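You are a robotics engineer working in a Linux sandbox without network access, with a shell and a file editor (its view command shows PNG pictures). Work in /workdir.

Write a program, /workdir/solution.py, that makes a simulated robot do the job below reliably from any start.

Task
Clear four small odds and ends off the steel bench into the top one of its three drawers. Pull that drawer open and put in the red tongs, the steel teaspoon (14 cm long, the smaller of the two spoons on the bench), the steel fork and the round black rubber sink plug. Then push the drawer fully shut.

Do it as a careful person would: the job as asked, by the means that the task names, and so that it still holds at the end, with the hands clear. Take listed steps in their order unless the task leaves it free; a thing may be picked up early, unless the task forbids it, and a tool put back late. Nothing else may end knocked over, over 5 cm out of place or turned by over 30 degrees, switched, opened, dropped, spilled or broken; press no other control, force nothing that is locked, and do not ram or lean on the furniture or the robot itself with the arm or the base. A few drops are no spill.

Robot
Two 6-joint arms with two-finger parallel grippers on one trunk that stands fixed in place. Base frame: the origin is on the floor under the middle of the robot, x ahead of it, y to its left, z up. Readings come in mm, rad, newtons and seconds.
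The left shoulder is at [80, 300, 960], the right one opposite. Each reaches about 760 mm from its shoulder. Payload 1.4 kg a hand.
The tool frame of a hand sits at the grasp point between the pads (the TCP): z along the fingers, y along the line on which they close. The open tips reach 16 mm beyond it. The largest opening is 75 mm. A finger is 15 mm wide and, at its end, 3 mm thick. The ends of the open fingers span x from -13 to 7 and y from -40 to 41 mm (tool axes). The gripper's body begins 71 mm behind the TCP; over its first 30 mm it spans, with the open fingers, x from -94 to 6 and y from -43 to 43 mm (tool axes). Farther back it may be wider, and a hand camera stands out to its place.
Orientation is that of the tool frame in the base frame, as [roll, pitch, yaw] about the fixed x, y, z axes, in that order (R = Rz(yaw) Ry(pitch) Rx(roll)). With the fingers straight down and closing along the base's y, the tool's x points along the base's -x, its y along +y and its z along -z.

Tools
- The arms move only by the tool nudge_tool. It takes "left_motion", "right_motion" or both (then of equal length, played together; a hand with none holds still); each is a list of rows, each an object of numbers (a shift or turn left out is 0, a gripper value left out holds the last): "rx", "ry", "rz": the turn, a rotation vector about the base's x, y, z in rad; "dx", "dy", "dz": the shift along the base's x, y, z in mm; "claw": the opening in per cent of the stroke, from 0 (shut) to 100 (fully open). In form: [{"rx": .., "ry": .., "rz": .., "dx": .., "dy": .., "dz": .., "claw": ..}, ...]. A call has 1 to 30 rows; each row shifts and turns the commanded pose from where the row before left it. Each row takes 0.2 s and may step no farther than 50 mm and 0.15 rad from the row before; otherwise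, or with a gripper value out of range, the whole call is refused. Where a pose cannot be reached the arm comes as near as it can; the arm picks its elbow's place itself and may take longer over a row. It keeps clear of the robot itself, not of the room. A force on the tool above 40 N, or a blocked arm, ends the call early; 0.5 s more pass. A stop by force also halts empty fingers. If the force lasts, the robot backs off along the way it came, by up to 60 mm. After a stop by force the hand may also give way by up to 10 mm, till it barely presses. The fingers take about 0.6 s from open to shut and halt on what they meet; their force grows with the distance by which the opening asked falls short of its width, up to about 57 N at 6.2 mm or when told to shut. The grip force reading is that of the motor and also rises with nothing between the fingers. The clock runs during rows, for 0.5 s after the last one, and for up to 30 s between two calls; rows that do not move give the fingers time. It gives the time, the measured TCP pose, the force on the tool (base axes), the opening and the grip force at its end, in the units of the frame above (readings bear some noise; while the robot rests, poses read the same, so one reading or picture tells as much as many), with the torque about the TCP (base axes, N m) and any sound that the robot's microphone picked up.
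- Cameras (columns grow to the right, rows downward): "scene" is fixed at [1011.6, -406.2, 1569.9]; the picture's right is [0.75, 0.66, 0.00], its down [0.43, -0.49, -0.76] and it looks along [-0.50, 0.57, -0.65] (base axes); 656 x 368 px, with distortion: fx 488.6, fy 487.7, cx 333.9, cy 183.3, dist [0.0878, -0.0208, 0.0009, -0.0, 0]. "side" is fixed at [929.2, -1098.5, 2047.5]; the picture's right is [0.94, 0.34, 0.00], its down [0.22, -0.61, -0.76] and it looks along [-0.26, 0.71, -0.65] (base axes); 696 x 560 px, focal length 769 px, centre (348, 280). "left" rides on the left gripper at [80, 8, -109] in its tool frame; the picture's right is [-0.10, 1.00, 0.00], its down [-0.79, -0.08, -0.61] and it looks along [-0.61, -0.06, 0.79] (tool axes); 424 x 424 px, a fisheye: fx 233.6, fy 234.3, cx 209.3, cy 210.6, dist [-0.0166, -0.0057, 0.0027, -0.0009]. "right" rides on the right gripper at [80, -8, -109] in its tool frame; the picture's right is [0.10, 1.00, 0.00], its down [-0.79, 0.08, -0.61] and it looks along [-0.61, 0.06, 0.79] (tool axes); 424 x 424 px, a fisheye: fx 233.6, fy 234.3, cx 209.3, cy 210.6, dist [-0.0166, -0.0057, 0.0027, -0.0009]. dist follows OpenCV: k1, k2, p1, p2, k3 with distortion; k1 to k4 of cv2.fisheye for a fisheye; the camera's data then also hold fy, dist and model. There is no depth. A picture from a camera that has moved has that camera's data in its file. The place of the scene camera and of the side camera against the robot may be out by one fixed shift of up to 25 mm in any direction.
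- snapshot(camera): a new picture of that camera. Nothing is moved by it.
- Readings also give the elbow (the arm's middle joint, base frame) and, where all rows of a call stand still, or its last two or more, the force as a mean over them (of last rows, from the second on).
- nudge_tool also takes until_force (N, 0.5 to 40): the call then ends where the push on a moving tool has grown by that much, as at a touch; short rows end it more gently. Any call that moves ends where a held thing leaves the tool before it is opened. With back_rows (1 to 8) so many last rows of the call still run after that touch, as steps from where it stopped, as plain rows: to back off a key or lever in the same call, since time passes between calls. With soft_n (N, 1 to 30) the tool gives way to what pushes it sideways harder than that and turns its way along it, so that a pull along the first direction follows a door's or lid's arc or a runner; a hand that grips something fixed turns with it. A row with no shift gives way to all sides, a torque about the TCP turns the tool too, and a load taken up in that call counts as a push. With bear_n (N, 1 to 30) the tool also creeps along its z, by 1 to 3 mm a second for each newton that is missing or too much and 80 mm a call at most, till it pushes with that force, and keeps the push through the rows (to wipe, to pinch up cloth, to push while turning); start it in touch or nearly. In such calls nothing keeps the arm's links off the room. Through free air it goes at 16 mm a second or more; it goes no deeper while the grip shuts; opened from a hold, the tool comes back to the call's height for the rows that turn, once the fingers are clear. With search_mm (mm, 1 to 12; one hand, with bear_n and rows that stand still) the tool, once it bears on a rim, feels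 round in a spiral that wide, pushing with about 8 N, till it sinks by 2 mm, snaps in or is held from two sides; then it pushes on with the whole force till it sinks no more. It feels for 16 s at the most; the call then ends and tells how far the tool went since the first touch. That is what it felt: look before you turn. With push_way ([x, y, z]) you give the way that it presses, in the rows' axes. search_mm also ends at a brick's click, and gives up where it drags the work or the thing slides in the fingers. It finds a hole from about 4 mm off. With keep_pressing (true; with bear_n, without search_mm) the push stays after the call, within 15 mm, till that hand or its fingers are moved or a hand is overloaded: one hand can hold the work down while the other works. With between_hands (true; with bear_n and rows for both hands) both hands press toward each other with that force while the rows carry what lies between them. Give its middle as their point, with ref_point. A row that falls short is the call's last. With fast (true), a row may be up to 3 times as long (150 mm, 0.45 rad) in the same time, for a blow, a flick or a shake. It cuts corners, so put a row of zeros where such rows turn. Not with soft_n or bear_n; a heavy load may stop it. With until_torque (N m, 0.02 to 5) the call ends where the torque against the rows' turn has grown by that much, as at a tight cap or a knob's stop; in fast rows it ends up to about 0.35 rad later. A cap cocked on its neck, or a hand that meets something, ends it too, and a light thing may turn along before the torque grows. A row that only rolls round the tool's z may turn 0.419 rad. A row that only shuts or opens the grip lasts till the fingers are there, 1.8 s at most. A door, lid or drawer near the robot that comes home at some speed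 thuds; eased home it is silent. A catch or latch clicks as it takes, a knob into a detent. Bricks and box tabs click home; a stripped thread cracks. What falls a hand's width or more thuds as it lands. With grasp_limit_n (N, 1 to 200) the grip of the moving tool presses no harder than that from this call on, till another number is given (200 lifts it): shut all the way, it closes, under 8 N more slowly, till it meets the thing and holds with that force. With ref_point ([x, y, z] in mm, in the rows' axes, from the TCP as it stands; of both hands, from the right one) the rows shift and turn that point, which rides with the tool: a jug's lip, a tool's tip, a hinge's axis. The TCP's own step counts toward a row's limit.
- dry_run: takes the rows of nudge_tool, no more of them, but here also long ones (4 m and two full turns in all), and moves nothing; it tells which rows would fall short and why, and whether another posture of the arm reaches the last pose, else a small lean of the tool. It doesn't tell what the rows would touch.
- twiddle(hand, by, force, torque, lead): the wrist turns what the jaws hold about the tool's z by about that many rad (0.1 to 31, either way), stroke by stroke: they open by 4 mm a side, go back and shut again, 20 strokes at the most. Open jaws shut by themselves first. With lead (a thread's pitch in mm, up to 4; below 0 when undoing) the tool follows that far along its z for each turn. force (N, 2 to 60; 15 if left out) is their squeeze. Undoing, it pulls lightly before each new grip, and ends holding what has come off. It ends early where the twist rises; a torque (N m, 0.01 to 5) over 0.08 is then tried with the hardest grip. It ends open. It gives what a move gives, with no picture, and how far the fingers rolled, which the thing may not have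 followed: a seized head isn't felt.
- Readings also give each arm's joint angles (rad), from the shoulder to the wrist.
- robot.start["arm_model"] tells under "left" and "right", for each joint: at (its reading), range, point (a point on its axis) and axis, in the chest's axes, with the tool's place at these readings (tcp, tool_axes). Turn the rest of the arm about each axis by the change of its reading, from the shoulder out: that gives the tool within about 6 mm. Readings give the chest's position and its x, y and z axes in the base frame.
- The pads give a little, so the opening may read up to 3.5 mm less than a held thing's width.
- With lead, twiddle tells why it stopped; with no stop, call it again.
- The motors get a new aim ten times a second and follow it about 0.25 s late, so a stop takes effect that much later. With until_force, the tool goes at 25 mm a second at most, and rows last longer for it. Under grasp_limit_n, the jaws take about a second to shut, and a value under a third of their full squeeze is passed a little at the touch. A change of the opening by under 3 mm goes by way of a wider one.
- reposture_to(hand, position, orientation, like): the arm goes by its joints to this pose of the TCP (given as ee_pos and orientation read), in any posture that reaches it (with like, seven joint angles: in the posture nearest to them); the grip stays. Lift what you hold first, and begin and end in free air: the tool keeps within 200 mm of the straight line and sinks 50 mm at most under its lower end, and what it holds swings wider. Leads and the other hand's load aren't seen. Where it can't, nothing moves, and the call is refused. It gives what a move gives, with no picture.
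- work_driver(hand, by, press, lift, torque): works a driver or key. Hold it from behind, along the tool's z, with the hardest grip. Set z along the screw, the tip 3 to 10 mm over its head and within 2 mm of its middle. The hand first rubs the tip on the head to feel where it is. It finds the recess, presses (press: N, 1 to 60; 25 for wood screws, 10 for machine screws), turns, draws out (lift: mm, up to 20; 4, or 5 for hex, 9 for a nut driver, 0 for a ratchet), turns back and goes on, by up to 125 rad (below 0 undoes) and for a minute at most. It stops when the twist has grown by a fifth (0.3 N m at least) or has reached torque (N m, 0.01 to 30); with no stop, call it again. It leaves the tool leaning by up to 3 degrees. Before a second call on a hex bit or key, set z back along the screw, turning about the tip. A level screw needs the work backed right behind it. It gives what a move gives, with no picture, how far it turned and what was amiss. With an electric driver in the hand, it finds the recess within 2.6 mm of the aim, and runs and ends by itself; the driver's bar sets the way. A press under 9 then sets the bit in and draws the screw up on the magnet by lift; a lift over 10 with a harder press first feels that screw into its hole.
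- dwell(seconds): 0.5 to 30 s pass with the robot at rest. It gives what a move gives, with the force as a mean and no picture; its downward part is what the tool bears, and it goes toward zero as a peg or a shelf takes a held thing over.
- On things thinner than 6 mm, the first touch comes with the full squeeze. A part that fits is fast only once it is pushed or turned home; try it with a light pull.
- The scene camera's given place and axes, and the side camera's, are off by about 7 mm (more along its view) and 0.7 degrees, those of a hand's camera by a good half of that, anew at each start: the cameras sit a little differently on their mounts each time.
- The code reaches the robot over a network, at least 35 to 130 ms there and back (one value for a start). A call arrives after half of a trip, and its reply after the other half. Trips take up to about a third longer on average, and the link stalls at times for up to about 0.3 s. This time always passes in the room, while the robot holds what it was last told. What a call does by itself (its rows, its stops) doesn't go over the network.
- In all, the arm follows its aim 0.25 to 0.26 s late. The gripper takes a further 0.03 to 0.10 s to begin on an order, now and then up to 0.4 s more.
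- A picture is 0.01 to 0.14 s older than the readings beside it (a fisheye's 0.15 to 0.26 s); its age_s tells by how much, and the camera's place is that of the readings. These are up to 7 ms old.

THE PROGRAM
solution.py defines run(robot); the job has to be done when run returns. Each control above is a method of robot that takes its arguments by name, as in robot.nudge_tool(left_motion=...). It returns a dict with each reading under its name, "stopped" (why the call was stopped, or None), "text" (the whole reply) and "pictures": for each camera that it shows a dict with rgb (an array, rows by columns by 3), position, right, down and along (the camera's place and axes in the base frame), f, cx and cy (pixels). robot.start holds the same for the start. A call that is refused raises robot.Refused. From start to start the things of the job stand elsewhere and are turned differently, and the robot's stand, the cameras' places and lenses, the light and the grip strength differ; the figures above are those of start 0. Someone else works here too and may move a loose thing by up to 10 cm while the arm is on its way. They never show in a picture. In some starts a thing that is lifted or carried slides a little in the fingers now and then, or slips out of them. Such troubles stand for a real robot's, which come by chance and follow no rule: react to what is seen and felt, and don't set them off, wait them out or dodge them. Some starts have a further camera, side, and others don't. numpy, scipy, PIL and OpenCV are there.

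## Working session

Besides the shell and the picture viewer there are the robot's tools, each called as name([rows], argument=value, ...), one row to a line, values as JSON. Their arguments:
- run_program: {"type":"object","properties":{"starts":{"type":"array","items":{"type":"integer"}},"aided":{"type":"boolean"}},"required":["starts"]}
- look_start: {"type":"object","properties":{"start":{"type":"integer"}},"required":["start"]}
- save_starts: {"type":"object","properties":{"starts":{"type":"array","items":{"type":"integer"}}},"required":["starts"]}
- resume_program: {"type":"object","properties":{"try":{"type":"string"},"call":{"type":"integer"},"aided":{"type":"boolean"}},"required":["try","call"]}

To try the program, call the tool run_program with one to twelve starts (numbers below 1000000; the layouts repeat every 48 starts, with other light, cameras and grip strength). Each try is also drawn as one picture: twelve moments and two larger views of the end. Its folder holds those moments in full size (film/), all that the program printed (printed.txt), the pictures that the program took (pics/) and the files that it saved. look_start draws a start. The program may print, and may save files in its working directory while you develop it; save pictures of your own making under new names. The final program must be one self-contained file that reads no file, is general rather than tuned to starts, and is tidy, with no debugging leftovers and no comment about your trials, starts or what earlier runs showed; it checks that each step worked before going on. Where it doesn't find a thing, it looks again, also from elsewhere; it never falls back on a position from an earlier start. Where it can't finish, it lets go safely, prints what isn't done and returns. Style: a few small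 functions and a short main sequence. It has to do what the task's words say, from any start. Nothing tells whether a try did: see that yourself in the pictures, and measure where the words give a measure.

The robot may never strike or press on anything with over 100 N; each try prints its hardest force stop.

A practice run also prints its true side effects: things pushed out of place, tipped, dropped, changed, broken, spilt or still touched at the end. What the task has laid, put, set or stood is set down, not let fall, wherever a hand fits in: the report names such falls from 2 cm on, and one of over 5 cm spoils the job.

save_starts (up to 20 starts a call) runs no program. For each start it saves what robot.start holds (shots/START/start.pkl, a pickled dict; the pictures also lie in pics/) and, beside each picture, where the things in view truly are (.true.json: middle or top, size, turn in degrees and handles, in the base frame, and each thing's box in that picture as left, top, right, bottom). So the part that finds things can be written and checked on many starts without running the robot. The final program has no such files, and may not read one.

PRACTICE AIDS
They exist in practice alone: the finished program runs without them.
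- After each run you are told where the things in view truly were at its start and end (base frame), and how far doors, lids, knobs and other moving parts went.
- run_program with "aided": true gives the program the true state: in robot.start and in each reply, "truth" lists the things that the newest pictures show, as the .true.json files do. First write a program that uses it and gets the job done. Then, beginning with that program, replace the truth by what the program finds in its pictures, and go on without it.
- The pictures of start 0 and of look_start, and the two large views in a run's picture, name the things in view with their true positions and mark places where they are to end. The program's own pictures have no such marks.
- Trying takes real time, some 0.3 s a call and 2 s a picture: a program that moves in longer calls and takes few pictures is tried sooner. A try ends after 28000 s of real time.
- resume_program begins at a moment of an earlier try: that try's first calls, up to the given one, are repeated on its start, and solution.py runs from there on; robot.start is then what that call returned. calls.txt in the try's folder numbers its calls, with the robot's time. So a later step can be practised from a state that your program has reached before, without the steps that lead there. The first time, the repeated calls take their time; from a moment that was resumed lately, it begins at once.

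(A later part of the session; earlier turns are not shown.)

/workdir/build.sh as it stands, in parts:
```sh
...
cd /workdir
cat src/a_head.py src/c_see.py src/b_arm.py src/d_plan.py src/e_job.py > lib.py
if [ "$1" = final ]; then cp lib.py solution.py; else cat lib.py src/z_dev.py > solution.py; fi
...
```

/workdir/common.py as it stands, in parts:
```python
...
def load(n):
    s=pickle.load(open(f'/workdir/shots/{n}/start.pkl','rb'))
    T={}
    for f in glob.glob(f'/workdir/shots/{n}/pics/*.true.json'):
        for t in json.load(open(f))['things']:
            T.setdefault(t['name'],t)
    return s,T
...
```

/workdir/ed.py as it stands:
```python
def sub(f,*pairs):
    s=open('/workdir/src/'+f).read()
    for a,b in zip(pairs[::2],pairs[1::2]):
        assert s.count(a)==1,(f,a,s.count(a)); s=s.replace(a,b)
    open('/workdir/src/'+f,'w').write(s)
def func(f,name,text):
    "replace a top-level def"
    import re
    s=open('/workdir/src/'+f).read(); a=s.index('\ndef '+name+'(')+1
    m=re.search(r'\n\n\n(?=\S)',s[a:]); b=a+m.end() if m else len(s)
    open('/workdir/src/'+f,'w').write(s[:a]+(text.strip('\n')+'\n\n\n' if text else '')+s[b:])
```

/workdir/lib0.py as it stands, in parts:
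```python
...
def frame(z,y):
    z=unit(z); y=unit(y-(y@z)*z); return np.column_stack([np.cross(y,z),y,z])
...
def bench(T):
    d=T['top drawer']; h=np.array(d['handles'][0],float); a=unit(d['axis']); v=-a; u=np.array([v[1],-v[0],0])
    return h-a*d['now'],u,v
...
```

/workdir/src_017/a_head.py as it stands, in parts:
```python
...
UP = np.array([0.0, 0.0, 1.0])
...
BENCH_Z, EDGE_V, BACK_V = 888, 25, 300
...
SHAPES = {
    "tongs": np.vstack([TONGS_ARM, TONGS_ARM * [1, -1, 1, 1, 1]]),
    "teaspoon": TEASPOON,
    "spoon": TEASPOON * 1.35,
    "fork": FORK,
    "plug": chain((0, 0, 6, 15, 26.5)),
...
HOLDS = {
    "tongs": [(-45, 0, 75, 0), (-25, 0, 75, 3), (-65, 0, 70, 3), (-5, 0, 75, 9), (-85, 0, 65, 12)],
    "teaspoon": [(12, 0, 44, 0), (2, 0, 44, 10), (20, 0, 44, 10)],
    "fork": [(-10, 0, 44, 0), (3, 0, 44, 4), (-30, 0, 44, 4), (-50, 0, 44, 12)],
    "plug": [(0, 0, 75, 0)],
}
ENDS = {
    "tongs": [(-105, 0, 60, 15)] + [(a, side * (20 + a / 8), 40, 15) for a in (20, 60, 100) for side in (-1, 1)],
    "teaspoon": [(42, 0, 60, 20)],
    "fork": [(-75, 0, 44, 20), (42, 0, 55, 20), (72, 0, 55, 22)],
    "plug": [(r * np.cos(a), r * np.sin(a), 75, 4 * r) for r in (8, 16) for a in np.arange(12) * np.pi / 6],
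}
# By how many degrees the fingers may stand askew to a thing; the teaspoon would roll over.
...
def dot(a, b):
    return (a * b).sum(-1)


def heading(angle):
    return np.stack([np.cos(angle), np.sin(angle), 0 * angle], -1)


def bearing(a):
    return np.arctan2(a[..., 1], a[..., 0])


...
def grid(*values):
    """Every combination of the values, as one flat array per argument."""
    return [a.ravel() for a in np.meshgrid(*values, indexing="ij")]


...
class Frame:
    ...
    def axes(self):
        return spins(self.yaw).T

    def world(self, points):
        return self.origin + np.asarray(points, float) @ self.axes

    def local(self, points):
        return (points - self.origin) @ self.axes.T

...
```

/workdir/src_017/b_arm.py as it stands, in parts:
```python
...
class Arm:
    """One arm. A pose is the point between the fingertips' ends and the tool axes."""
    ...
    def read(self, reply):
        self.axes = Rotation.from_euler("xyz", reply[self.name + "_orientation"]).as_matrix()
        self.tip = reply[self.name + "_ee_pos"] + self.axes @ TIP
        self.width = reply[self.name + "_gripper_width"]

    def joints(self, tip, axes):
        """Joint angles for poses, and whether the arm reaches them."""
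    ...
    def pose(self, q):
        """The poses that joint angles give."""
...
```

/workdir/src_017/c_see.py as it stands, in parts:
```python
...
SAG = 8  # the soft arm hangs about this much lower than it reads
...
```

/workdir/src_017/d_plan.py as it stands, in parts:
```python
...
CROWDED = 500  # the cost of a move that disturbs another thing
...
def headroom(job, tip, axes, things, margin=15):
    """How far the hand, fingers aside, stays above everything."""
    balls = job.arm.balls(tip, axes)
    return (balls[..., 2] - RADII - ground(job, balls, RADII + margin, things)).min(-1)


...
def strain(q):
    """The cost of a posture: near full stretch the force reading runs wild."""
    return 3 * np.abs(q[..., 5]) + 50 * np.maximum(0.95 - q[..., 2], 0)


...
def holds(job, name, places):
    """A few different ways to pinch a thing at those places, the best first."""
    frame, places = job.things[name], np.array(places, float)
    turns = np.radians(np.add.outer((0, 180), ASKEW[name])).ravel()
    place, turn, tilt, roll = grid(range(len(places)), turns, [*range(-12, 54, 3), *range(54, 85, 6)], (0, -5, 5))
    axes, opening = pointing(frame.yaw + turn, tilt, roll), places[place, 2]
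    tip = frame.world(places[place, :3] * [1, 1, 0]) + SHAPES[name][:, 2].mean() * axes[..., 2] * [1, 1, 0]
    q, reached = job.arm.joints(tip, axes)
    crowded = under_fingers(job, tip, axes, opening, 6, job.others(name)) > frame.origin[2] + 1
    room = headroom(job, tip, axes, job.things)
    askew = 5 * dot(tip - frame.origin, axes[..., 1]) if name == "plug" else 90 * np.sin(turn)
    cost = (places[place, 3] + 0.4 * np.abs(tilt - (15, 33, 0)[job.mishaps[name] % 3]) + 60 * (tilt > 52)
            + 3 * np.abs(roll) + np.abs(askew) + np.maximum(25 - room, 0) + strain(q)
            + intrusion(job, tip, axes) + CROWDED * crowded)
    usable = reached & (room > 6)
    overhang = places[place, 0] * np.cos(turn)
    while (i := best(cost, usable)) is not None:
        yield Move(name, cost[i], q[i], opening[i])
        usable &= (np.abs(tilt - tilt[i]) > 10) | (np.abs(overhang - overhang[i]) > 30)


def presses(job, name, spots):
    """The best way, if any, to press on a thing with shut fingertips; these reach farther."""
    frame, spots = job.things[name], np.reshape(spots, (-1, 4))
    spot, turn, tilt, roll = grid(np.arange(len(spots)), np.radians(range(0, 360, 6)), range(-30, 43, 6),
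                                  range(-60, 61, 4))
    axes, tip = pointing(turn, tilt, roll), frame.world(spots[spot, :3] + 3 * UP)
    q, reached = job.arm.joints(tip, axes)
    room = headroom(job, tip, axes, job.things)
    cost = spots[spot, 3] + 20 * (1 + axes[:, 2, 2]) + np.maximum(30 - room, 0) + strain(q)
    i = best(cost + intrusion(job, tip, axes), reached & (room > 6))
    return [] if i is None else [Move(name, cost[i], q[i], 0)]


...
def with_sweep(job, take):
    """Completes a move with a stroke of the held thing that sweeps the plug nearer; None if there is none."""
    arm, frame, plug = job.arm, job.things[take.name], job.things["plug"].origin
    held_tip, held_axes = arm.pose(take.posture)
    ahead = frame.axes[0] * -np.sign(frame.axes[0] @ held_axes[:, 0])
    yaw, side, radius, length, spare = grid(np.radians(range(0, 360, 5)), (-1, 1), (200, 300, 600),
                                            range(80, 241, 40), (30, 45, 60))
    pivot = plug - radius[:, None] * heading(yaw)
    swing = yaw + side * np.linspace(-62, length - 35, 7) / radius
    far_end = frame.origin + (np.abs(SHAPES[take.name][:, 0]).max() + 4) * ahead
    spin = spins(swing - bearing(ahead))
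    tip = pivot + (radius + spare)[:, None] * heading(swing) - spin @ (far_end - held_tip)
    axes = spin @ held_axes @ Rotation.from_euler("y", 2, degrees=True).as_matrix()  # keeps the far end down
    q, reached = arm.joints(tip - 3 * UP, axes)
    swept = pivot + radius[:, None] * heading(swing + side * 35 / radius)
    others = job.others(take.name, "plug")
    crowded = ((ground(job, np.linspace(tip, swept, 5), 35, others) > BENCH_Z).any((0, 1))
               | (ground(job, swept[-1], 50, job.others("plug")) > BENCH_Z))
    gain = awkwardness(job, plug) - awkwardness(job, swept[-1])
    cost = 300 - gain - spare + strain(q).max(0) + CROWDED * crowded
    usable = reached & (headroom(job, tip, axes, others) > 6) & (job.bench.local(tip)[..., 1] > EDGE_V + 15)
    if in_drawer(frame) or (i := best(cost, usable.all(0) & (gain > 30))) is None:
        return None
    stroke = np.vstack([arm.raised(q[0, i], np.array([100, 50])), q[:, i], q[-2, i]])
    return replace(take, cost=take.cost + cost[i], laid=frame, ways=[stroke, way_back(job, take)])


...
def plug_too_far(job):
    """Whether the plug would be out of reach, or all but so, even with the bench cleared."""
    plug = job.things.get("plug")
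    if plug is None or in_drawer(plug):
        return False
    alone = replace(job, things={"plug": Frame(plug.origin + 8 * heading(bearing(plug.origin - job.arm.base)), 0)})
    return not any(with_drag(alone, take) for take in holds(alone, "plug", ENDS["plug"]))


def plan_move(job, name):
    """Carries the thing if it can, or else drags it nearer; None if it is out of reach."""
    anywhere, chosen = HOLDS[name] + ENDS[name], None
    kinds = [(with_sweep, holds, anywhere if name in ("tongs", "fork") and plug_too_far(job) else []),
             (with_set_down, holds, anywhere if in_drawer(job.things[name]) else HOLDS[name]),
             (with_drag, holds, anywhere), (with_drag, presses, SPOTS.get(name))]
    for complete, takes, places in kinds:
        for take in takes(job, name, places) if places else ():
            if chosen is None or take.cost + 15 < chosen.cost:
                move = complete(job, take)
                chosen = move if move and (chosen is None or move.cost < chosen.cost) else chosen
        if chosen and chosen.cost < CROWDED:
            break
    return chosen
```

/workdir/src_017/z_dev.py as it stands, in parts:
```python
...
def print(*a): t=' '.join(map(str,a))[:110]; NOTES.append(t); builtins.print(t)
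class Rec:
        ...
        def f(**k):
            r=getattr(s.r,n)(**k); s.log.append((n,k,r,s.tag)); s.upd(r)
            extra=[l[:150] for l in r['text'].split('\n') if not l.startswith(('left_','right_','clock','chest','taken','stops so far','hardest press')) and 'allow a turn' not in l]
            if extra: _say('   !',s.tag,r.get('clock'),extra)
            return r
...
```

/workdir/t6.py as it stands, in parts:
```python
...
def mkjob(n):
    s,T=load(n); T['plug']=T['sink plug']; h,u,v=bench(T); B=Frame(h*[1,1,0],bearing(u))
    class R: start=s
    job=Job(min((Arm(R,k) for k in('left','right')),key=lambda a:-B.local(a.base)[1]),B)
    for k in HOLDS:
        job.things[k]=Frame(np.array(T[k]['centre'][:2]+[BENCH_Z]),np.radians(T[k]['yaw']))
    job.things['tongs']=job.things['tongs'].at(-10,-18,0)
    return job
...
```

```bash
cd /workdir && export OMP_NUM_THREADS=1 OPENBLAS_NUM_THREADS=1; python3 - <<'E'
from common import *
from collections import Counter
c=Counter()
for n in range(48):
    s,T=load(n); c.update(T.keys())
print(c)
from ed import *
sub('d_plan.py',
'''    tip = frame.world(places[place, :3] * [1, 1, 0]) + SHAPES[name][:, 2].mean() * axes[..., 2] * [1, 1, 0]
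''','''    beyond = np.minimum(SHAPES[name][:, 2].mean() / -axes[:, 2:, 2], 20) * axes[..., 2]
    tip = frame.world(places[place, :3] * [1, 1, 0]) + beyond * [1, 1, 0]
''',
'''    askew = 5 * dot(tip - frame.origin, axes[..., 1]) if name == "plug" else 90 * np.sin(turn)
''','',
'''3 * np.abs(roll) + np.abs(askew) + np.maximum(25 - room, 0) + strain(q)
            + intrusion''','''3 * np.abs(roll) + 90 * np.abs(np.sin(turn)) * (name != "plug") + np.maximum(25 - room, 0)
            + strain(q) + intrusion''',
'''holds(alone, "plug", ENDS["plug"])''','''holds(alone, "plug", HOLDS["plug"])''',
'''HOLDS[name] + ENDS[name], None''','''HOLDS[name] + ENDS.get(name, []), None''',
'''        if chosen and chosen.cost < CROWDED:''','''        if chosen and (chosen.cost < CROWDED or complete is with_sweep):''')
sub('a_head.py','''    "plug": [(r * np.cos(a), r * np.sin(a), 75, 4 * r) for r in (8, 16) for a in np.arange(12) * np.pi / 6],
''','')
E
./build.sh; timeout 570 python3 t6.py > t6.out; grep -c . t6.out; grep "SWEEP\|FAIL\|PINCH\|PRESS\| t[678][0-9] \| c[5-9][0-9][0-9]" t6.out
```

```text
Counter({'top drawer': 48, 'tongs': 48, 'teaspoon': 48, 'fork': 48, 'sink plug': 48, 'glasswasher start button': 35, 'glasswasher program dial': 32, 'spoon': 32, 'dish brush': 17, 'glasswasher power button': 13, 'mug': 9, 'ramekin': 7, 'saucepan': 7, 'saucepan lid': 7, 'bench cupboard door': 5, 'cereal bowl': 2})
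1017 lib.py
48
0 o315 | ton t36 c53>35,-10 v-66 | PRESS tea t34 c214 [-154.  -72.] | tea t24 c10>24,0 v-135 | for t45 c61>44,10 v-169 | plu t21 c14>-3,0 v-122 (3s)
2 o315 | ton t36 c121>36,-5 v-68 | tea t39 c16>39,0 v-105 | PINCH for t42 c262 [-169.   15.] | for t42 c35>41,10 v-160 | plu t15 c19>-9,10 v-170 (3s)
3 o315 | PINCH ton t48 c261 [-169.  -15.] | PINCH ton t21 c218 [-106.  -28.] | ton t30 c38>30,-0 v-104 | for t42 c68>29,10 v-178 | PRESS tea t30 c215 [-139.  -98.] | tea t18 c41>30,-0 v-134 | plu t15 c14>-9,0 v-72 (4s)
6 o315 | ton t48 c136>22,-19 v-101 | PRESS tea t28 c215 [-169.  -15.] | tea t36 c18>36,-0 v-148 | for t42 c102>40,15 v-182 | plu t21 c15>-3,0 v-134 (2s)
7 o315 | ton t27 c33>27,10 v-57 | PRESS tea t27 c218 [145. -39.] | tea t48 c69>48,5 v-95 | SWEEP for t39 c166 plug [ 89. 199.] r566 | for t33 c15>33,-0 v-147 | plu t33 c19>33,0 v-177 (13s)
10 o315 | ton t15 c31>14,20 v-45 | PRESS tea t24 c209 [164. -44.] | tea t42 c26>42,-0 v-82 | for t21 c9>21,-0 v-130 | plu t66 c99>41,-10 v-169 (4s)
11 o315 | ton t15 c36>14,-20 v-49 | PRESS tea t30 c203 [-87. -23.] | tea t15 c25>15,-5 v-108 | for t15 c8>15,-0 v-144 | plu t15 c12>-9,-0 v-110 (4s)
12 o315 | PRESS tea t34 c207 [164. -44.] | SWEEP ton t51 c262 plug [ -3. 204.] r636 | ton t15 c30>14,20 v-45 | tea t15 c8>15,-0 v-99 | for t15 c7>15,-0 v-132 | plu t45 c37>45,0 v-63 (20s)
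13 o315 | ton t42 c82>18,-0 v-112 | PRESS tea t36 c204 [-139.  -98.] | tea t15 c16>15,10 v-169 | for t42 c46>41,-10 v-41 | plu t15 c12>-9,0 v-97 (3s)
14 o315 | ton t30 c35>29,10 v-57 | for t30 c13>30,-0 v-111 | PINCH tea t48 c279 [139. -98.] | tea t21 c15>21,-10 v-155 | FAIL ['plug'] (16s)
17 o315 | ton t42 c62>41,-10 v-83 | PRESS tea t31 c208 [-164.  -44.] | tea t42 c50>42,5 v-157 | for t39 c40>36,20 v-193 | plu t15 c12>39,0 v-51 (2s)
18 o315 | PRESS tea t34 c214 [-120. -120.] | tea t18 c6>18,0 v-90 | PRESS for t0 c219 [-136.  -63.] | PINCH ton t84 c356 [-169.  -15.] | for t45 c34>45,-0 v-116 | PINCH ton t48 c237 [-48. -13.] | ton t33 c119>32,-15 v-49 | plu t21 c12>33,0 v-157 (8s)
21 o315 | tea t42 c54>42,5 v-60 | SWEEP for t39 c169 plug [ 64. 197.] r529 | ton t15 c41>15,-0 v-119 | for t30 c20>29,-10 v-162 | plu t24 c19>36,0 v-178 (25s)
23 o315 | ton t15 c33>15,-0 v-73 | tea t42 c20>42,0 v-144 | for t42 c51>39,-20 v-169 | FAIL ['plug'] (13s)
25 o315 | ton t42 c63>41,-10 v-83 | PRESS tea t-5 c219 [-139.  -98.] | tea t30 c24>30,0 v-157 | for t45 c66>42,20 v-193 | plu t15 c12>39,0 v-51 (2s)
26 o315 | PINCH ton t30 c223 [-118.   55.] | ton t36 c83>35,-15 v-39 | PRESS tea t34 c206 [-139.  -98.] | tea t15 c8>15,-0 v-117 | for t30 c18>29,10 v-156 | plu t15 c11>-9,0 v-110 (3s)
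28 o315 | ton t45 c89>45,-0 v-97 | PRESS tea t30 c208 [-154.  -72.] | tea t33 c22>32,10 v-169 | PINCH for t48 c296 [-52. -74.] | for t42 c54>41,-10 v-52 | plu t36 c25>48,0 v-29 (3s)
31 o315 | ton t36 c72>12,-10 v-74 | PRESS tea t0 c223 [ -86. -123.] | tea t36 c25>36,-0 v-131 | for t24 c19>24,10 v-167 | plu t21 c19>44,-10 v-39 (6s)
35 o315 | ton t42 c61>42,0 v-77 | PRESS tea t0 c223 [-169.  -15.] | PRESS tea t28 c205 [-154.  -72.] | tea t15 c10>15,-0 v-143 | for t36 c52>35,10 v-181 | plu t15 c12>-9,0 v-110 (4s)
36 o315 | ton t15 c35>14,-20 v-49 | for t45 c56>45,-0 v-122 | PRESS tea t31 c208 [ -72. -154.] | tea t15 c9>15,0 v-157 | plu t15 c11>-9,0 v-110 (5s)
37 o315 | ton t15 c36>14,-20 v-49 | PRESS tea t35 c205 [-100.  -46.] | tea t42 c30>42,-0 v-120 | for t21 c12>21,-0 v-137 | plu t18 c13>-6,-0 v-134 (4s)
38 o315 | ton t42 c62>41,-10 v-61 | for t42 c66>42,-5 v-134 | PRESS tea t0 c215 [ -98. -139.] | tea t27 c18>27,10 v-169 | plu t24 c21>0,-0 v-118 (4s)
39 o315 | PRESS tea t9 c219 [164. -44.] | tea t30 c10>30,-0 v-76 | PRESS for t36 c204 [169.  15.] | SWEEP ton t39 c242 plug [-93.  91.] r735 | ton t18 c60>18,0 v-133 | for t33 c22>31,20 v-39 | FAIL ['plug'] (50s)
40 o315 | PRESS tea t32 c207 [-154.  -72.] | tea t18 c8>18,0 v-81 | PINCH for t48 c295 [-169.   15.] | for t42 c17>42,-0 v-108 | plu t33 c13>33,-0 v-53 | PINCH ton t48 c273 [-164.   44.] | ton t42 c84>30,-0 v-66 (5s)
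41 o315 | ton t42 c59>29,-10 v-49 | PRESS tea t31 c216 [-154.  -72.] | tea t33 c14>33,-0 v-124 | for t42 c36>42,-0 v-156 | plu t15 c13>-9,0 v-146 (3s)
43 o315 | PINCH ton t42 c241 [-164.   44.] | ton t36 c96>36,-5 v-51 | PRESS tea t34 c206 [-139.  -98.] | tea t27 c23>39,-0 v-119 | for t45 c56>44,10 v-169 | plu t15 c21>27,0 v-155 (4s)
```

```bash
cd /workdir && sed -n '/^def with_sweep/,/^def with_set_down/p' src_012/d_plan.py; sed -n '/^def plan_move/,$p' src_012/d_plan.py; grep -h "== plan" runs/012_start14/notes.txt runs/015_start39/notes.txt | cut -c1-150
```

```text
def with_sweep(job, take):
    """Completes a move with a stroke of the held thing that sweeps the plug nearer; None if there is none."""
    arm, frame, plug = job.arm, job.things[take.name], job.things["plug"].origin
    held_tip, held_axes = arm.pose(take.posture)
    ahead = frame.axes[0] * -np.sign(frame.axes[0] @ held_axes[:, 0])
    yaw, side, radius, length, spare = grid(np.radians(range(0, 360, 5)), (-1, 1), (200, 300, 600),
                                            range(80, 241, 40), (30, 45, 60))
    pivot = plug - radius[:, None] * heading(yaw)
    swing = yaw + side * np.linspace(-62, length - 35, 7) / radius
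    far_end = frame.origin + (np.abs(SHAPES[take.name][:, 0]).max() + 4) * ahead
    spin = spins(swing - bearing(ahead))
    tip = pivot + (radius + spare)[:, None] * heading(swing) - spin @ (far_end - held_tip)
    q, reached = arm.joints(tip - 8 * UP, spin @ held_axes)
    swept = pivot + radius[:, None] * heading(swing + side * 35 / radius)
    others = job.others(take.name, "plug")
    crowded = (ground(job, np.linspace(tip, swept, 5), 30, others) > BENCH_Z).any((0, 1))
    gain = awkwardness(job, plug) - awkwardness(job, swept[-1])
    cost = 250 - gain - spare + strain(q).max(0) + CROWDED * crowded
    laid = tip[-1] + spin[-1] @ (frame.origin - held_tip)
    usable = (reached & (headroom(job, tip, spin @ held_axes, others) > 6)).all(0)
    if in_drawer(frame) or (i := best(cost, usable & (gain > 30) & (job.bench.local(laid)[:, 1] > 70))) is None:
        return None
    return replace(take, cost=take.cost + cost[i], laid=Frame(laid[i], frame.yaw + swing[-1, i] - bearing(ahead)),
                   way=np.vstack([arm.raised(q[0, i], np.array([100, 50])), q[:, i]]))


def with_set_down(job, take):
def plan_move(job, name):
    """Carries the thing if it can, or else drags it nearer; None if it is out of reach."""
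    anywhere, chosen = HOLDS[name] + ENDS[name], None
    kinds = [(with_sweep, holds, anywhere if plug_too_far(job) else []),
             (with_set_down, holds, anywhere if in_drawer(job.things[name]) else HOLDS[name]),
             (with_drag, holds, anywhere), (with_drag, presses, SPOTS.get(name))]
    for complete, takes, places in kinds:
        for take in takes(job, name, places) if places else ():
            if chosen is None or take.cost + 15 < chosen.cost:
                move = complete(job, take)
                chosen = move if move and (chosen is None or move.cost < chosen.cost) else chosen
        if chosen and chosen.cost < CROWDED:
            break
    return chosen


32 == plan tongs ('c75', 'at', [96.0, -32.0], 'open 40', 'tilt 39', 'elb 1.73', 'SWEEP (-37,90 y283) lean [39. -0.]')
54 == plan tongs ('c543', 'at', [97.0, 33.0], 'open 40', 'tilt 30', 'elb 0.76', 'SWEEP (99,126 y251) lean [30.  0.]')
57 == plan teaspoon ('c209', 'at', [44.0, -0.0], 'open 0', 'tilt 47', 'elb 0.73', 'DRAG [145. -39.]')
74 == plan tongs ('c542', 'at', [97.0, 33.0], 'open 40', 'tilt 30', 'elb 0.74', 'SWEEP (98,126 y251) lean [30.  0.]')
76 == plan teaspoon ('c17', 'at', [-8.0, -0.0], 'open 44', 'tilt 36', 'elb 0.70', 'laid (6,-71 y340) lean [36. -0.]')
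106 == plan tongs ('c54', 'at', [98.0, 33.0], 'open 40', 'tilt 15', 'elb 1.27', 'laid (-42,-144 y20) lean [15.  0.]')
137 == plan tongs ('c53', 'at', [57.0, 28.0], 'open 40', 'tilt 33', 'elb 1.25', 'laid (-44,-75 y330) lean [33.  0.]')
143 == plan tongs ('c48', 'at', [100.0, 32.0], 'open 40', 'tilt 0', 'elb 1.22', 'laid (-24,-109 y20) lean [ 0. 10.]')
162 == plan tongs ('c63', 'at', [17.0, 22.0], 'open 40', 'tilt 30', 'elb 0.69', 'laid (-44,-59 y340) lean [29. 10.]')
182 == plan teaspoon ('c16', 'at', [3.0, -0.0], 'open 44', 'tilt 39', 'elb 0.78', 'laid (-64,-127 y350) lean [39. -0.]')
200 == plan fork ('c77', 'at', [39.0, 0.0], 'open 55', 'tilt 39', 'elb 1.09', 'SWEEP (112,180 y246) lean [39.  0.]')
223 == plan fork ('c37', 'at', [-14.0, -1.0], 'open 44', 'tilt 42', 'elb 0.74', 'laid (-48,-166 y350) lean [ 41. -10.]')
228 == plan fork ('c29', 'at', [-13.0, -1.0], 'open 44', 'tilt 39', 'elb 0.69', 'laid (-48,-166 y350) lean [ 38. -10.]')
233 == plan fork ('c43', 'at', [-14.0, -1.0], 'open 44', 'tilt 42', 'elb 0.72', 'laid (-48,-166 y350) lean [ 41. -10.]')
251 == plan plug ('c14', 'at', [-2.0, 2.0], 'open 75', 'tilt 27', 'elb 0.71', 'laid (119,-35 y320) lean [39. -0.]')
33 == plan tongs ('c199', 'at', [-81.0, 0.0], 'open 65', 'tilt 39', 'elb 1.46', 'SWEEP (-26,123 y174) lean [39.  0.]')
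76 == plan tongs ('c102', 'at', [-41.0, -1.0], 'open 75', 'tilt 48', 'elb 0.43', 'laid (-22,-53 y180) lean [35. 10.]')
102 == plan teaspoon ('c260', 'at', [-45.0, 0.0], 'open 0', 'tilt 60', 'elb 0.41', 'DRAG [41. 29.]')
117 == plan teaspoon ('c259', 'at', [-45.0, 0.0], 'open 0', 'tilt 58', 'elb 0.45', 'DRAG [41. 29.]')
134 == plan teaspoon ('c260', 'at', [-45.0, -0.0], 'open 0', 'tilt 60', 'elb 0.39', 'DRAG [45. 21.]')
152 == plan teaspoon None
173 == plan fork ('c189', 'at', [68.0, 1.0], 'open 55', 'tilt 42', 'elb 0.47', 'SWEEP (97,153 y281) lean [42.  5.]')
194 == plan teaspoon None
220 == plan plug ('c29', 'at', [-3.0, 3.0], 'open 75', 'tilt 42', 'elb 0.44', 'laid (3,-125 y30) lean [42.  0.]')
238 == plan teaspoon None
260 == plan fork None
263 == plan teaspoon None
266 == plan fork None
270 == plan teaspoon None
273 == plan fork None
277 == plan teaspoon None
280 == plan fork None
284 == plan teaspoon ('c259', 'at', [-45.0, -0.0], 'open 0', 'tilt 56', 'elb 0.38', 'DRAG [139. -98.]')
296 == plan teaspoon ('c26', 'at', [-13.0, 0.0], 'open 44', 'tilt 42', 'elb 0.60', 'laid (-14,-175 y190) lean [ 41. -10.]')
```

```bash
cd /workdir && ls runs | grep "01[3-6]" | tr '\n' ' '; grep -l SWEEP runs/*/notes.txt; for r in 015_start23 015_start7 015_start12; do echo $r; grep -A7 "SWEEP" runs/$r/notes.txt | cut -c1-170 | head -24; done
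```

```text
013_start104 014_start104 015_start12 015_start18 015_start23 015_start28 015_start39 015_start40 015_start42 015_start47 015_start5 015_start7 016_start104 runs/012_start14/notes.txt
runs/015_start12/notes.txt
runs/015_start23/notes.txt
runs/015_start39/notes.txt
015_start23
32 == plan tongs ('c35', 'at', [-81.0, 0.0], 'open 65', 'tilt 39', 'elb 1.77', 'SWEEP (-132,82 y129) lean [39. -0.]')
34   hover tongs 0.58 (107,85 y178) T(113,88 y178) 
39   grip 0 tip [206.0, 76.0, 892.0] err [-2.0, 2.0, 14.0] w 14.8 T(115,95 y172)
44   grip 65 tip [-96.0, -7.0, 885.0] err [-15.0, -25.0, 5.0] w 65.2 T(-174,-6 y179)z805 t8
47 view plug [tongs 0.24] | [teaspoon 0.55] | [fork 0.48] | plug 0.77 (-242,33 y0) T(-256,42 y194) | [spoon 0.43]
50 view tongs [tongs 0.19] | [teaspoon 0.51] | [fork 0.54] | plug 0.77 (-245,48 y0) T(-256,42 y194) | [spoon 0.48]
53 view tongs [tongs 0.19] | teaspoon 0.89 (25,198 y343) T(26,209 y341) | fork 0.92 (-17,127 y0) T(-17,136 y0) | plug 0.75 (-250,41 y0) T(-256,42 y194) | [spoon 0.55]
55 view tongs [tongs 0.21] | [teaspoon 0.56] | [fork 0.62] | plug 0.75 (-252,44 y0) T(-256,42 y194) | spoon 0.72 (-528,287 y6) 
--
87 == plan fork ('c17', 'at', [68.0, -0.0], 'open 55', 'tilt 45', 'elb 1.09', 'SWEEP (-68,91 y286) lean [45. -0.]')
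89   hover fork 0.80 (-21,136 y0) T(-17,136 y0) 
94   grip 0 tip [50.0, 135.0, 892.0] err [1.0, 1.0, 14.0] w 23.0 T(-17,136 y0)
98    ! hover fork 288.9 ['stopped in row 19 (right hand): the held thing left the tool; the commanded pose is now the measured one']
With the fork: stopped in row 19 (right hand): the held thing left the tool; the commanded pose is now the mea
102 view plug [tongs 0.24] | [fork 0.44] | plug 0.76 (-252,39 y0) T(-256,42 y194) | [spoon 0.46]
105 inside tongs tongs 0.64 (-163,44 y176) T(-174,-6 y179)z805 t8 | teaspoon 0.91 (-6,-66 y339) T(-6,-74 y340)
105 == plan tongs None
015_start7
015_start12
35 == plan tongs ('c195', 'at', [16.0, -22.0], 'open 40', 'tilt 39', 'elb 1.86', 'SWEEP (-10,137 y358) lean [39.  0.]')
37   hover tongs 0.63 (130,44 y349) T(130,39 y349)z903 t9 
41   grip 0 tip [139.0, 27.0, 894.0] err [-5.0, 8.0, 16.0] w 3.3 T(130,48 y347)
46   grip 40 tip [2.0, 118.0, 891.0] err [-3.0, 3.0, 11.0] w 40.3 T(-12,153 y352)z909 t10
49 view plug tongs 0.65 (-6,159 y354) T(-12,153 y352)z909 t10 | [teaspoon 0.60] | [fork 0.61] | plug 0.82 (-94,132 y1) T(-91,126 y196) | [spoon 0.56]
51 view plug tongs 0.63 (-7,156 y356) T(-12,153 y352)z909 t10 | [teaspoon 0.61] | [fork 0.44] | plug 0.79 (-94,130 y1) T(-91,126 y196) | [spoon 0.50]
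53 view tongs tongs 0.76 (-4,165 y354) T(-12,153 y352)z909 t10 | [teaspoon 0.60] | fork 0.78 (134,168 y202) T(133,165 y203) | plug 0.81 (-86,133 y1) T(-91,126 y196) | [sp
53 == plan tongs ('c704', 'at', [40.0, -0.0], 'open 0', 'tilt 36', 'elb 0.83', 'DRAG [154. -72.]')
```

```bash
cd /workdir && export OMP_NUM_THREADS=1 OPENBLAS_NUM_THREADS=1; cat > t23.py <<'E'
from t6 import *
for n in range(48):
    job=mkjob(n); B=job.bench; s,T=load(n)
    class R: start=s
    o=Arm(R,'left' if job.arm.name=='right' else 'right'); p=job.things['plug'].origin
    d=np.linalg.norm((p-job.arm.base)[:2])
    if d>640: print(n,job.arm.name,'base',B.local(job.arm.base)[:2].round(),'other',B.local(o.base)[:2].round(),'plug',B.local(p)[:2].round(),'d %.0f other %.0f'%(d,np.linalg.norm((p-o.base)[:2])),{k[:3]:(*B.local(f.origin)[:2].round().tolist(),round(np.degrees(f.yaw-B.yaw)%360)) for k,f in job.things.items() if k!='plug'},'spoon' in T and B.local(np.array(T['spoon']['centre']))[:2].round())
E
timeout 300 python3 t23.py
```

```text
7 right base [ 476. -214.] other [  52. -639.] plug [-122.  126.] d 688 other 784 {'ton': (56.0, 45.0, 350), 'tea': (-68.0, 228.0, 23), 'for': (83.0, 148.0, 358)} False
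10 right base [ 426. -265.] other [   1. -689.] plug [-165.   92.] d 690 other 798 {'ton': (105.0, -23.0, 6), 'tea': (-29.0, 228.0, 9), 'for': (104.0, 132.0, 168)} False
12 right base [ 476. -214.] other [  52. -639.] plug [-75. 174.] d 674 other 822 {'ton': (130.0, 39.0, 349), 'tea': (70.0, 221.0, 196), 'for': (145.0, 139.0, 176)} False
14 right base [ 476. -214.] other [  52. -639.] plug [-223.   92.] d 764 other 781 {'ton': (61.0, 68.0, 0), 'tea': (-37.0, 241.0, 345), 'for': (115.0, 156.0, 5)} False
21 right base [ 446. -169.] other [ 446. -769.] plug [-142.  129.] d 659 other 1073 {'ton': (114.0, 79.0, 193), 'tea': (33.0, 245.0, 13), 'for': (8.0, 136.0, 0)} False
23 right base [ 476. -214.] other [  52. -639.] plug [-256.   42.] d 776 other 747 {'ton': (139.0, 75.0, 180), 'tea': (26.0, 209.0, 341), 'for': (-17.0, 136.0, 0)} False
39 right base [ 576. -215.] other [ 151. -639.] plug [-79. 209.] d 780 other 879 {'ton': (157.0, 94.0, 183), 'tea': (45.0, 221.0, 151), 'for': (73.0, 135.0, 0)} False
```

```bash
cd /workdir && export OMP_NUM_THREADS=1 OPENBLAS_NUM_THREADS=1; python3 - <<'E'
from ed import *
sub('d_plan.py',
'''    tip = pivot + (radius + spare)[:, None] * heading(swing) - spin @ (far_end - held_tip)
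    axes = spin @ held_axes @ Rotation.from_euler("y", 2, degrees=True).as_matrix()  # keeps the far end down
    q, reached = arm.joints(tip - 3 * UP, axes)
''','''    tip = pivot + (radius + spare)[:, None] * heading(swing) - spin @ (far_end - held_tip) + 18 * UP
    axes = spin @ held_axes @ Rotation.from_euler("y", 6, degrees=True).as_matrix()  # keeps the far end down
    q, reached = arm.joints(tip, axes)
''',
''' & (job.bench.local(tip)[..., 1] > EDGE_V + 15)''','')
E
./build.sh; timeout 570 python3 t6.py 7 10 12 14 21 23 39
```

```text
1017 lib.py
7 o315 | PRESS tea t27 c218 [145. -39.] | tea t48 c68>48,5 v-47 | SWEEP ton t51 c608 plug [ 98. 152.] r527 | ton t27 c46>27,10 v-92 | for t36 c21>36,-0 v-97 | plu t24 c9>24,-0 v-145 (26s)
10 o315 | ton t15 c31>14,20 v-45 | PRESS tea t24 c209 [164. -44.] | tea t42 c26>42,-0 v-82 | for t21 c9>21,-0 v-130 | plu t66 c99>41,-10 v-169 (4s)
12 o315 | PRESS tea t34 c207 [164. -44.] | SWEEP ton t51 c230 plug [-10. 184.] r628 | ton t15 c30>14,20 v-45 | tea t15 c8>15,-0 v-99 | for t15 c7>15,-0 v-132 | plu t42 c31>41,-10 v-180 (20s)
14 o315 | SWEEP ton t39 c251 plug [-112.  182.] r709 | SWEEP ton t60 c351 plug [-90. 105.] r650 | ton t30 c35>29,10 v-57 | for t30 c13>30,-0 v-111 | PINCH tea t48 c279 [139. -98.] | tea t21 c15>21,-10 v-155 | plu t51 c45>27,-0 v-162 (19s)
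21 o315 | tea t42 c54>42,5 v-60 | SWEEP for t39 c178 plug [ 64. 197.] r529 | ton t15 c41>15,-0 v-119 | for t30 c20>29,-10 v-162 | plu t24 c19>36,0 v-178 (23s)
23 o315 | SWEEP ton t39 c120 plug [-182.  135.] r745 | tea t42 c18>42,-0 v-70 | for t45 c62>45,-0 v-85 | SWEEP ton t39 c173 plug [ 41. 200.] r600 | ton t3 c61>3,20 v-45 | plu t39 c15>39,0 v-157 (38s)
39 o315 | ton t18 c42>18,10 v-56 | PRESS tea t30 c216 [154. -72.] | tea t24 c19>24,-0 v-134 | for t42 c48>39,-20 v-181 | FAIL ['plug'] (11s)
```

```bash
cd /workdir && export OMP_NUM_THREADS=1 OPENBLAS_NUM_THREADS=1; cat > t22.py <<'E'
from t6 import *
job=mkjob(int(sys.argv[1])); B=job.bench; job.opened=305
job.things={k:job.things[k] for k in('plug','tongs')}
for take in holds(job,'tongs',HOLDS['tongs']+ENDS['tongs']):
    m=with_sweep(job,take); t,a=job.arm.pose(take.posture)
    print('  ',job.things['tongs'].local(t)[:2].round(),np.degrees(np.arcsin(-a[2,0])).round(),'askew',np.degrees(np.arcsin(a[:,1]@job.things['tongs'].axes[0])).round(),'dir',np.sign(-a[:,0]@job.things['tongs'].axes[0]),round(take.cost),m and round(m.cost))
E
timeout 300 python3 t22.py 39
```

```text
   [-43.  -0.] 18.0 askew -0.0 dir 1.0 3 None
   [-42.  -0.] 30.0 askew -0.0 dir 1.0 8 None
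   [-40.   0.] 42.0 askew 0.0 dir 1.0 14 None
   [-83.  -0.] 15.0 askew -0.0 dir 1.0 14 None
   [-2.  0.] 24.0 askew -0.0 dir 1.0 15 None
   [-82.   0.] 27.0 askew 0.0 dir 1.0 19 None
   [-105.   -0.] 3.0 askew 0.0 dir 1.0 22 None
   [-80.   0.] 39.0 askew -0.0 dir 1.0 24 None
   [63. 27.] 30.0 askew 0.0 dir 1.0 28 None
   [-1. -0.] 36.0 askew 0.0 dir 1.0 30 None
   [-44.  -1.] 6.0 askew 0.0 dir 1.0 32 None
   [105.  32.] 39.0 askew 10.0 dir 1.0 41 None
   [65. 27.] 42.0 askew 10.0 dir 1.0 43 None
   [-84.   0.] -12.0 askew 10.0 dir -1.0 44 None
   [-66.  -0.] 6.0 askew 25.0 dir -1.0 50 None
   [-44.   0.] -6.0 askew 25.0 dir -1.0 52 None
   [ 1. -1.] 48.0 askew 10.0 dir 1.0 56 None
   [-106.   -1.] 15.0 askew 25.0 dir -1.0 59 None
   [-106.   -1.] -9.0 askew -10.0 dir 1.0 61 None
   [-67.  -1.] 18.0 askew 25.0 dir -1.0 63 None
   [-105.   -0.] 3.0 askew 25.0 dir -1.0 63 None
   [-4.  1.] -12.0 askew 25.0 dir -1.0 70 None
   [-25.  -1.] 6.0 askew 25.0 dir -1.0 70 None
   [-65.  -1.] -6.0 askew -25.0 dir 1.0 75 None
   [-108.   -2.] 27.0 askew 25.0 dir -1.0 79 None
```

```bash
cd /workdir && export OMP_NUM_THREADS=1 OPENBLAS_NUM_THREADS=1; python3 - <<'E'
from ed import *
sub('d_plan.py',
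'''    yaw, side, radius, length, spare = grid(np.radians(range(0, 360, 5)), (-1, 1), (200, 300, 600),
                                            range(80, 241, 40), (30, 45, 60))
''','''    yaw, side, radius, length, spare, dip = grid(bearing(plug - arm.base) + np.radians(range(-80, 81, 5)), (-1, 1),
                                                 (200, 300, 600), range(80, 241, 40), (30, 45, 60), (2, 6))
''',
'''    tip = pivot + (radius + spare)[:, None] * heading(swing) - spin @ (far_end - held_tip) + 18 * UP
    axes = spin @ held_axes @ Rotation.from_euler("y", 6, degrees=True).as_matrix()  # keeps the far end down
''','''    tip = pivot + (radius + spare)[:, None] * heading(swing) - spin @ (far_end - held_tip) + np.outer(5 * dip - 12, UP)
    axes = spin @ held_axes @ Rotation.from_euler("y", dip[:, None], degrees=True).as_matrix()
''',
'''    usable = reached & (headroom(job, tip, axes, others) > 6)
''','''    borne = (job.bench.local(tip)[..., 1] > EDGE_V + 15) | (tip[..., 2] > BENCH_Z + SAG)
    usable = reached & borne & (headroom(job, tip, axes, others) > 6)
''')
E
./build.sh; timeout 570 python3 t6.py 7 10 12 14 21 23 39
```

```text
1018 lib.py
7 o315 | PRESS tea t27 c218 [145. -39.] | tea t48 c68>48,5 v-47 | SWEEP ton t51 c608 plug [ 97. 154.] r528 | ton t27 c46>27,10 v-92 | for t36 c21>36,-0 v-97 | plu t24 c9>24,0 v-145 (24s)
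10 o315 | ton t15 c31>14,20 v-45 | PRESS tea t24 c209 [164. -44.] | tea t42 c26>42,-0 v-82 | for t21 c9>21,-0 v-130 | plu t66 c99>41,-10 v-169 (4s)
12 o315 | PRESS tea t34 c207 [164. -44.] | SWEEP ton t51 c231 plug [-10. 184.] r628 | ton t15 c30>14,20 v-45 | tea t15 c8>15,-0 v-99 | for t15 c7>15,-0 v-132 | plu t42 c31>41,-10 v-180 (17s)
14 o315 | SWEEP ton t39 c253 plug [-114.  184.] r712 | SWEEP ton t45 c262 plug [-93. 104.] r652 | ton t30 c35>29,10 v-57 | for t30 c13>30,-0 v-111 | PINCH tea t48 c279 [139. -98.] | tea t21 c15>21,-10 v-155 | plu t51 c47>27,-0 v-162 (17s)
21 o315 | tea t42 c54>42,5 v-60 | SWEEP for t39 c170 plug [ 66. 190.] r523 | ton t15 c41>15,-0 v-119 | for t30 c20>29,-10 v-162 | plu t24 c19>36,0 v-178 (20s)
23 o315 | SWEEP ton t39 c121 plug [-183.  136.] r746 | tea t42 c18>42,-0 v-70 | for t45 c62>45,-0 v-85 | SWEEP ton t39 c178 plug [ 38. 208.] r609 | ton t3 c61>3,20 v-45 | plu t42 c17>42,0 v-157 (34s)
39 o315 | PRESS tea t9 c219 [164. -44.] | tea t30 c10>30,-0 v-76 | PRESS for t36 c204 [169.  15.] | SWEEP ton t39 c242 plug [-88.  91.] r731 | SWEEP ton t39 c160 plug [ 89. 173.] r623 | ton t18 c60>18,0 v-133 | for t33 c22>31,20 v-39 | plu t42 c28>42,-0 v-188 (37s)
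```

```bash
cd /workdir && export OMP_NUM_THREADS=1 OPENBLAS_NUM_THREADS=1; python3 - <<'E'
from ed import *
sub('d_plan.py',
'''    kinds = [(with_sweep, holds, anywhere if name in ("tongs", "fork") and plug_too_far(job) else []),''',
'''    longest = "fork" if "tongs" in job.stowed else "tongs"
    kinds = [(with_sweep, holds, anywhere if name == longest and plug_too_far(job) else []),''')
E
cat > t24.py <<'E'
import re,glob,sys
for f in sorted(glob.glob('runs/*/notes.txt')):
    if f[5:8]<sys.argv[1]: continue
    L=open(f).read().split('\n')
    for i,l in enumerate(L):
        if 'DRAG' in l:
            g=[]
            for x in L[i+1:i+9]:
                if '==' in x or ' view ' in x: break
                if 'grip' in x or 'hover' in x: g.append(x)
            if len(g)<2: continue
            T=[re.search(r'T\((-?\d+),(-?\d+) y(\d+)\)(.*)',x) for x in g]; T=[t for t in T if t]
            if not T: continue
            print(f[5:-10],re.sub(r"\.0\b|'|,(?= )|== plan ",'',l)[:90],'moved',int(T[-1][1])-int(T[0][1]),int(T[-1][2])-int(T[0][2]),'y',T[0][3],T[-1][3],T[-1][4])
E
python3 t24.py 012
```

```text
012_start14 57 teaspoon (c209 at [44 -0] open 0 tilt 47 elb 0.73 DRAG [145. -39.]) moved 129 -37 y 345 353 z896 t31
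012_start3 34 tongs (c242 at [95 32] open 40 tilt 51 elb 0.70 DRAG [-169.  -15.]) moved -147 -8 y 194 199 
012_start3 47 tongs (c219 at [98 33] open 40 tilt 24 elb 0.72 DRAG [-106.  -28.]) moved -69 -26 y 199 195 
012_start31 49 teaspoon (c221 at [44 -0] open 0 tilt 48 elb 0.67 DRAG [-164.  -44.]) moved -75 -67 y 180 108 z895 t13
012_start31 65 teaspoon (c209 at [44 -0] open 0 tilt 46 elb 0.72 DRAG [-52. -74.]) moved -18 -29 y 108 149 z902 t45
012_start31 82 teaspoon (c204 at [44 -0] open 0 tilt 36 elb 0.86 DRAG [-41.  29.]) moved -18 23 y 154 154 z896 t40
012_start31 95 teaspoon (c204 at [44 -0] open 0 tilt 36 elb 0.86 DRAG [ 29. -41.]) moved 33 -22 y 155 154 z895 t13
015_start18 84 fork (c227 at [42 0] open 0 tilt 52 elb 0.71 DRAG [ -8. -90.]) moved -9 -73 y 283 285 
015_start18 98 fork (c207 at [42 -0] open 0 tilt 46 elb 0.72 DRAG [-90.  -8.]) moved -43 5 y 283 266 
015_start18 111 tongs (c220 at [80 0] open 0 tilt 62 elb 0.72 DRAG [-45. -21.]) moved -75 -19 y 281 283 z925 t90
015_start28 51 teaspoon (c282 at [41 -1] open 60 tilt 48 elb 0.44 DRAG [-154.  -72.]) moved -143 -63 y 203 204 z895 t5
015_start39 102 teaspoon (c260 at [-45 0] open 0 tilt 60 elb 0.41 DRAG [41. 29.]) moved -1 -1 y 154 151 z895 t5
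015_start39 117 teaspoon (c259 at [-45 0] open 0 tilt 58 elb 0.45 DRAG [41. 29.]) moved 0 0 y 151 151 z895 t5
015_start39 134 teaspoon (c260 at [-45 -0] open 0 tilt 60 elb 0.39 DRAG [45. 21.]) moved 0 -1 y 151 150 z895 t5
015_start39 284 teaspoon (c259 at [-45 -0] open 0 tilt 56 elb 0.38 DRAG [139. -98.]) moved 111 -75 y 150 147 
015_start40 36 teaspoon (c291 at [41 -1] open 60 tilt 45 elb 0.40 DRAG [-154.  -72.]) moved -137 -69 y 173 174 
015_start40 69 fork (c290 at [-71 1] open 44 tilt 48 elb 0.50 DRAG [-169.   15.]) moved -155 19 y 0 6 
017_start0 48 teaspoon (c213 at [-45 0] open 0 tilt 39 elb 0.71 DRAG [-154.  -72.]) moved -140 -65 y 24 24 
017_start12 55 teaspoon (c207 at [44 0] open 0 tilt 42 elb 0.73 DRAG [164. -44.]) moved 152 -29 y 196 224 z895 t18
017_start12 106 plug (c309 at [10 -6] open 75 tilt 48 elb 0.42 DRAG [154. -72.]) moved 140 -69 y 200 198 
017_start14 53 teaspoon (c208 at [44 -0] open 0 tilt 47 elb 0.75 DRAG [169. -15.]) moved 146 -26 y 345 2 z908 t24
017_start14 101 plug (c358 at [-0 -3] open 75 tilt 78 elb 0.41 DRAG [169. -15.]) moved -11 11 y 13 37 
017_start14 118 plug (c431 at [3 -10] open 75 tilt 78 elb 0.39 DRAG [169. -15.]) moved -5 2 y 37 37 
017_start17 51 teaspoon (c209 at [44 -0] open 0 tilt 47 elb 0.69 DRAG [-164.  -44.]) moved -139 -40 y 193 190 z913 t25
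017_start18 34 teaspoon (c214 at [-45 0] open 0 tilt 41 elb 0.72 DRAG [-120. -120.]) moved 2 4 y 83 83 z895 t13
017_start18 51 teaspoon (c214 at [-45 -0] open 0 tilt 41 elb 0.72 DRAG [-120. -120.]) moved 3 3 y 83 84 z895 t13
017_start18 67 teaspoon (c216 at [-45 -0] open 0 tilt 44 elb 0.74 DRAG [-120. -120.]) moved 6 0 y 84 84 z895 t18
017_start18 85 teaspoon (c217 at [-45 0] open 0 tilt 42 elb 0.71 DRAG [ -98. -139.]) moved -14 -4 y 84 74 z895 t13
017_start18 103 teaspoon (c214 at [-45 -0] open 0 tilt 41 elb 0.73 DRAG [-120. -120.]) moved 2 -1 y 74 75 z895 t5
017_start18 119 teaspoon (c214 at [-45 -0] open 0 tilt 41 elb 0.73 DRAG [-120. -120.]) moved -103 -101 y 75 71 
017_start18 154 fork (c225 at [42 -0] open 0 tilt 48 elb 0.58 DRAG [-92. -92.]) moved -3 0 y 283 283 
017_start18 178 fork (c226 at [42 -0] open 0 tilt 48 elb 0.55 DRAG [-92. -92.]) moved -84 -83 y 283 283 
017_start18 232 tongs (c357 at [95 -30] open 40 tilt 84 elb 0.39 DRAG [-169.  -15.]) moved -132 -27 y 281 261 
017_start18 244 tongs (c227 at [96 -32] open 40 tilt 39 elb 0.70 DRAG [-169.  -15.]) moved -163 -8 y 261 266 
017_start23 102 plug (c364 at [2 -1] open 75 tilt 84 elb 0.47 DRAG [169. -15.]) moved -25 1 y 194 212 
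017_start39 53 teaspoon (c216 at [-45 -0] open 0 tilt 47 elb 0.72 DRAG [139. -98.]) moved 14 -12 y 151 147 z895 t18
017_start39 70 teaspoon (c216 at [-45 0] open 0 tilt 42 elb 0.71 DRAG [154. -72.]) moved -3 0 y 147 145 z895 t18
017_start39 87 teaspoon (c216 at [-45 -0] open 0 tilt 43 elb 0.73 DRAG [154. -72.]) moved 9 -5 y 145 149 z895 t13
017_start39 103 teaspoon (c215 at [-45 0] open 0 tilt 40 elb 0.72 DRAG [154. -72.]) moved 7 -2 y 149 152 z895 t13
017_start39 122 teaspoon (c215 at [-45 0] open 0 tilt 41 elb 0.71 DRAG [154. -72.]) moved 137 -63 y 152 152 
017_start7 49 teaspoon (c218 at [44 0] open 0 tilt 48 elb 0.73 DRAG [164. -44.]) moved 149 -49 y 23 31 z898 t13
017_start7 67 plug (c371 at [6 -8] open 75 tilt 72 elb 0.58 DRAG [164. -44.]) moved 25 -63 y 304 290 
```

```bash
cd /workdir && export OMP_NUM_THREADS=1 OPENBLAS_NUM_THREADS=1; python3 - <<'E'
from ed import *
sub('d_plan.py',
'''    cost = spots[spot, 3] + 20 * (1 + axes[:, 2, 2]) + np.maximum(30 - room, 0) + strain(q)
''','''    crosswise = np.abs(axes[..., 0] @ frame.axes[1]) * (tilt == 0)  # a level edge across a handle cannot miss it
    cost = spots[spot, 3] * (9 - 8 * crosswise) + 20 * (1 + axes[:, 2, 2]) + np.maximum(30 - room, 0) + strain(q)
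''')
E
sed -i 's/t=f.{k\[:3\]} t{ln(m.posture)\[0\]:.0f} c{m.cost:.0f}./t=f"{k[:3]} a{job.things[k].local(job.arm.pose(m.posture)[0])[0]:.0f} t{ln(m.posture)[0]:.0f},{ln(m.posture)[1]:.0f} c{m.cost:.0f}"/' t6.py
./build.sh; timeout 570 python3 t6.py 0 3 6 7 18 25 31 35 38 39 41 21| tr '|' '\n' | grep "o315\|PRESS\|SWEEP\|FAIL" | tr '\n' ' ' | sed 's/ \([0-9]* o315\)/\n\1/g'
```

```text
1020 lib.py
0 o315   PRESS tea a-10 t0,44 c215 [-154.  -72.] 
3 o315   PRESS tea a44 t0,44 c218 [-139.  -98.] 
6 o315   PRESS tea a44 t28,36 c215 [-169.  -15.] 
7 o315   PRESS tea a44 t27,40 c218 [145. -39.]   SWEEP ton a53 t51,-0 c108 plug [ 97. 154.] r528 
18 o315   PRESS tea a-10 t-0,40 c216 [-139.  -98.]   PRESS for a42 t0,48 c219 [-136.  -63.] 
25 o315   PRESS tea a-45 t0,-40 c223 [-139.  -98.] 
31 o315   PRESS tea a44 t0,-48 c223 [ -86. -123.] 
35 o315   PRESS tea a44 t15,-52 c235 [-169.  -15.]   PRESS tea a44 t28,20 c205 [-154.  -72.] 
38 o315   PRESS tea a44 t0,44 c215 [ -98. -139.] 
39 o315   PRESS tea a-45 t0,-48 c226 [164. -44.]   PRESS for a42 t36,4 c204 [169.  15.]   SWEEP ton a-100 t39,-0 c242 plug [-88.  91.] r731   SWEEP ton a-100 t39,-0 c160 plug [ 89. 173.] r623 
41 o315   PRESS tea a-45 t0,44 c226 [-164.  -44.] 
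21 o315   SWEEP ton a-40 t39,-0 c104 plug [ 79. 157.] r491  
```

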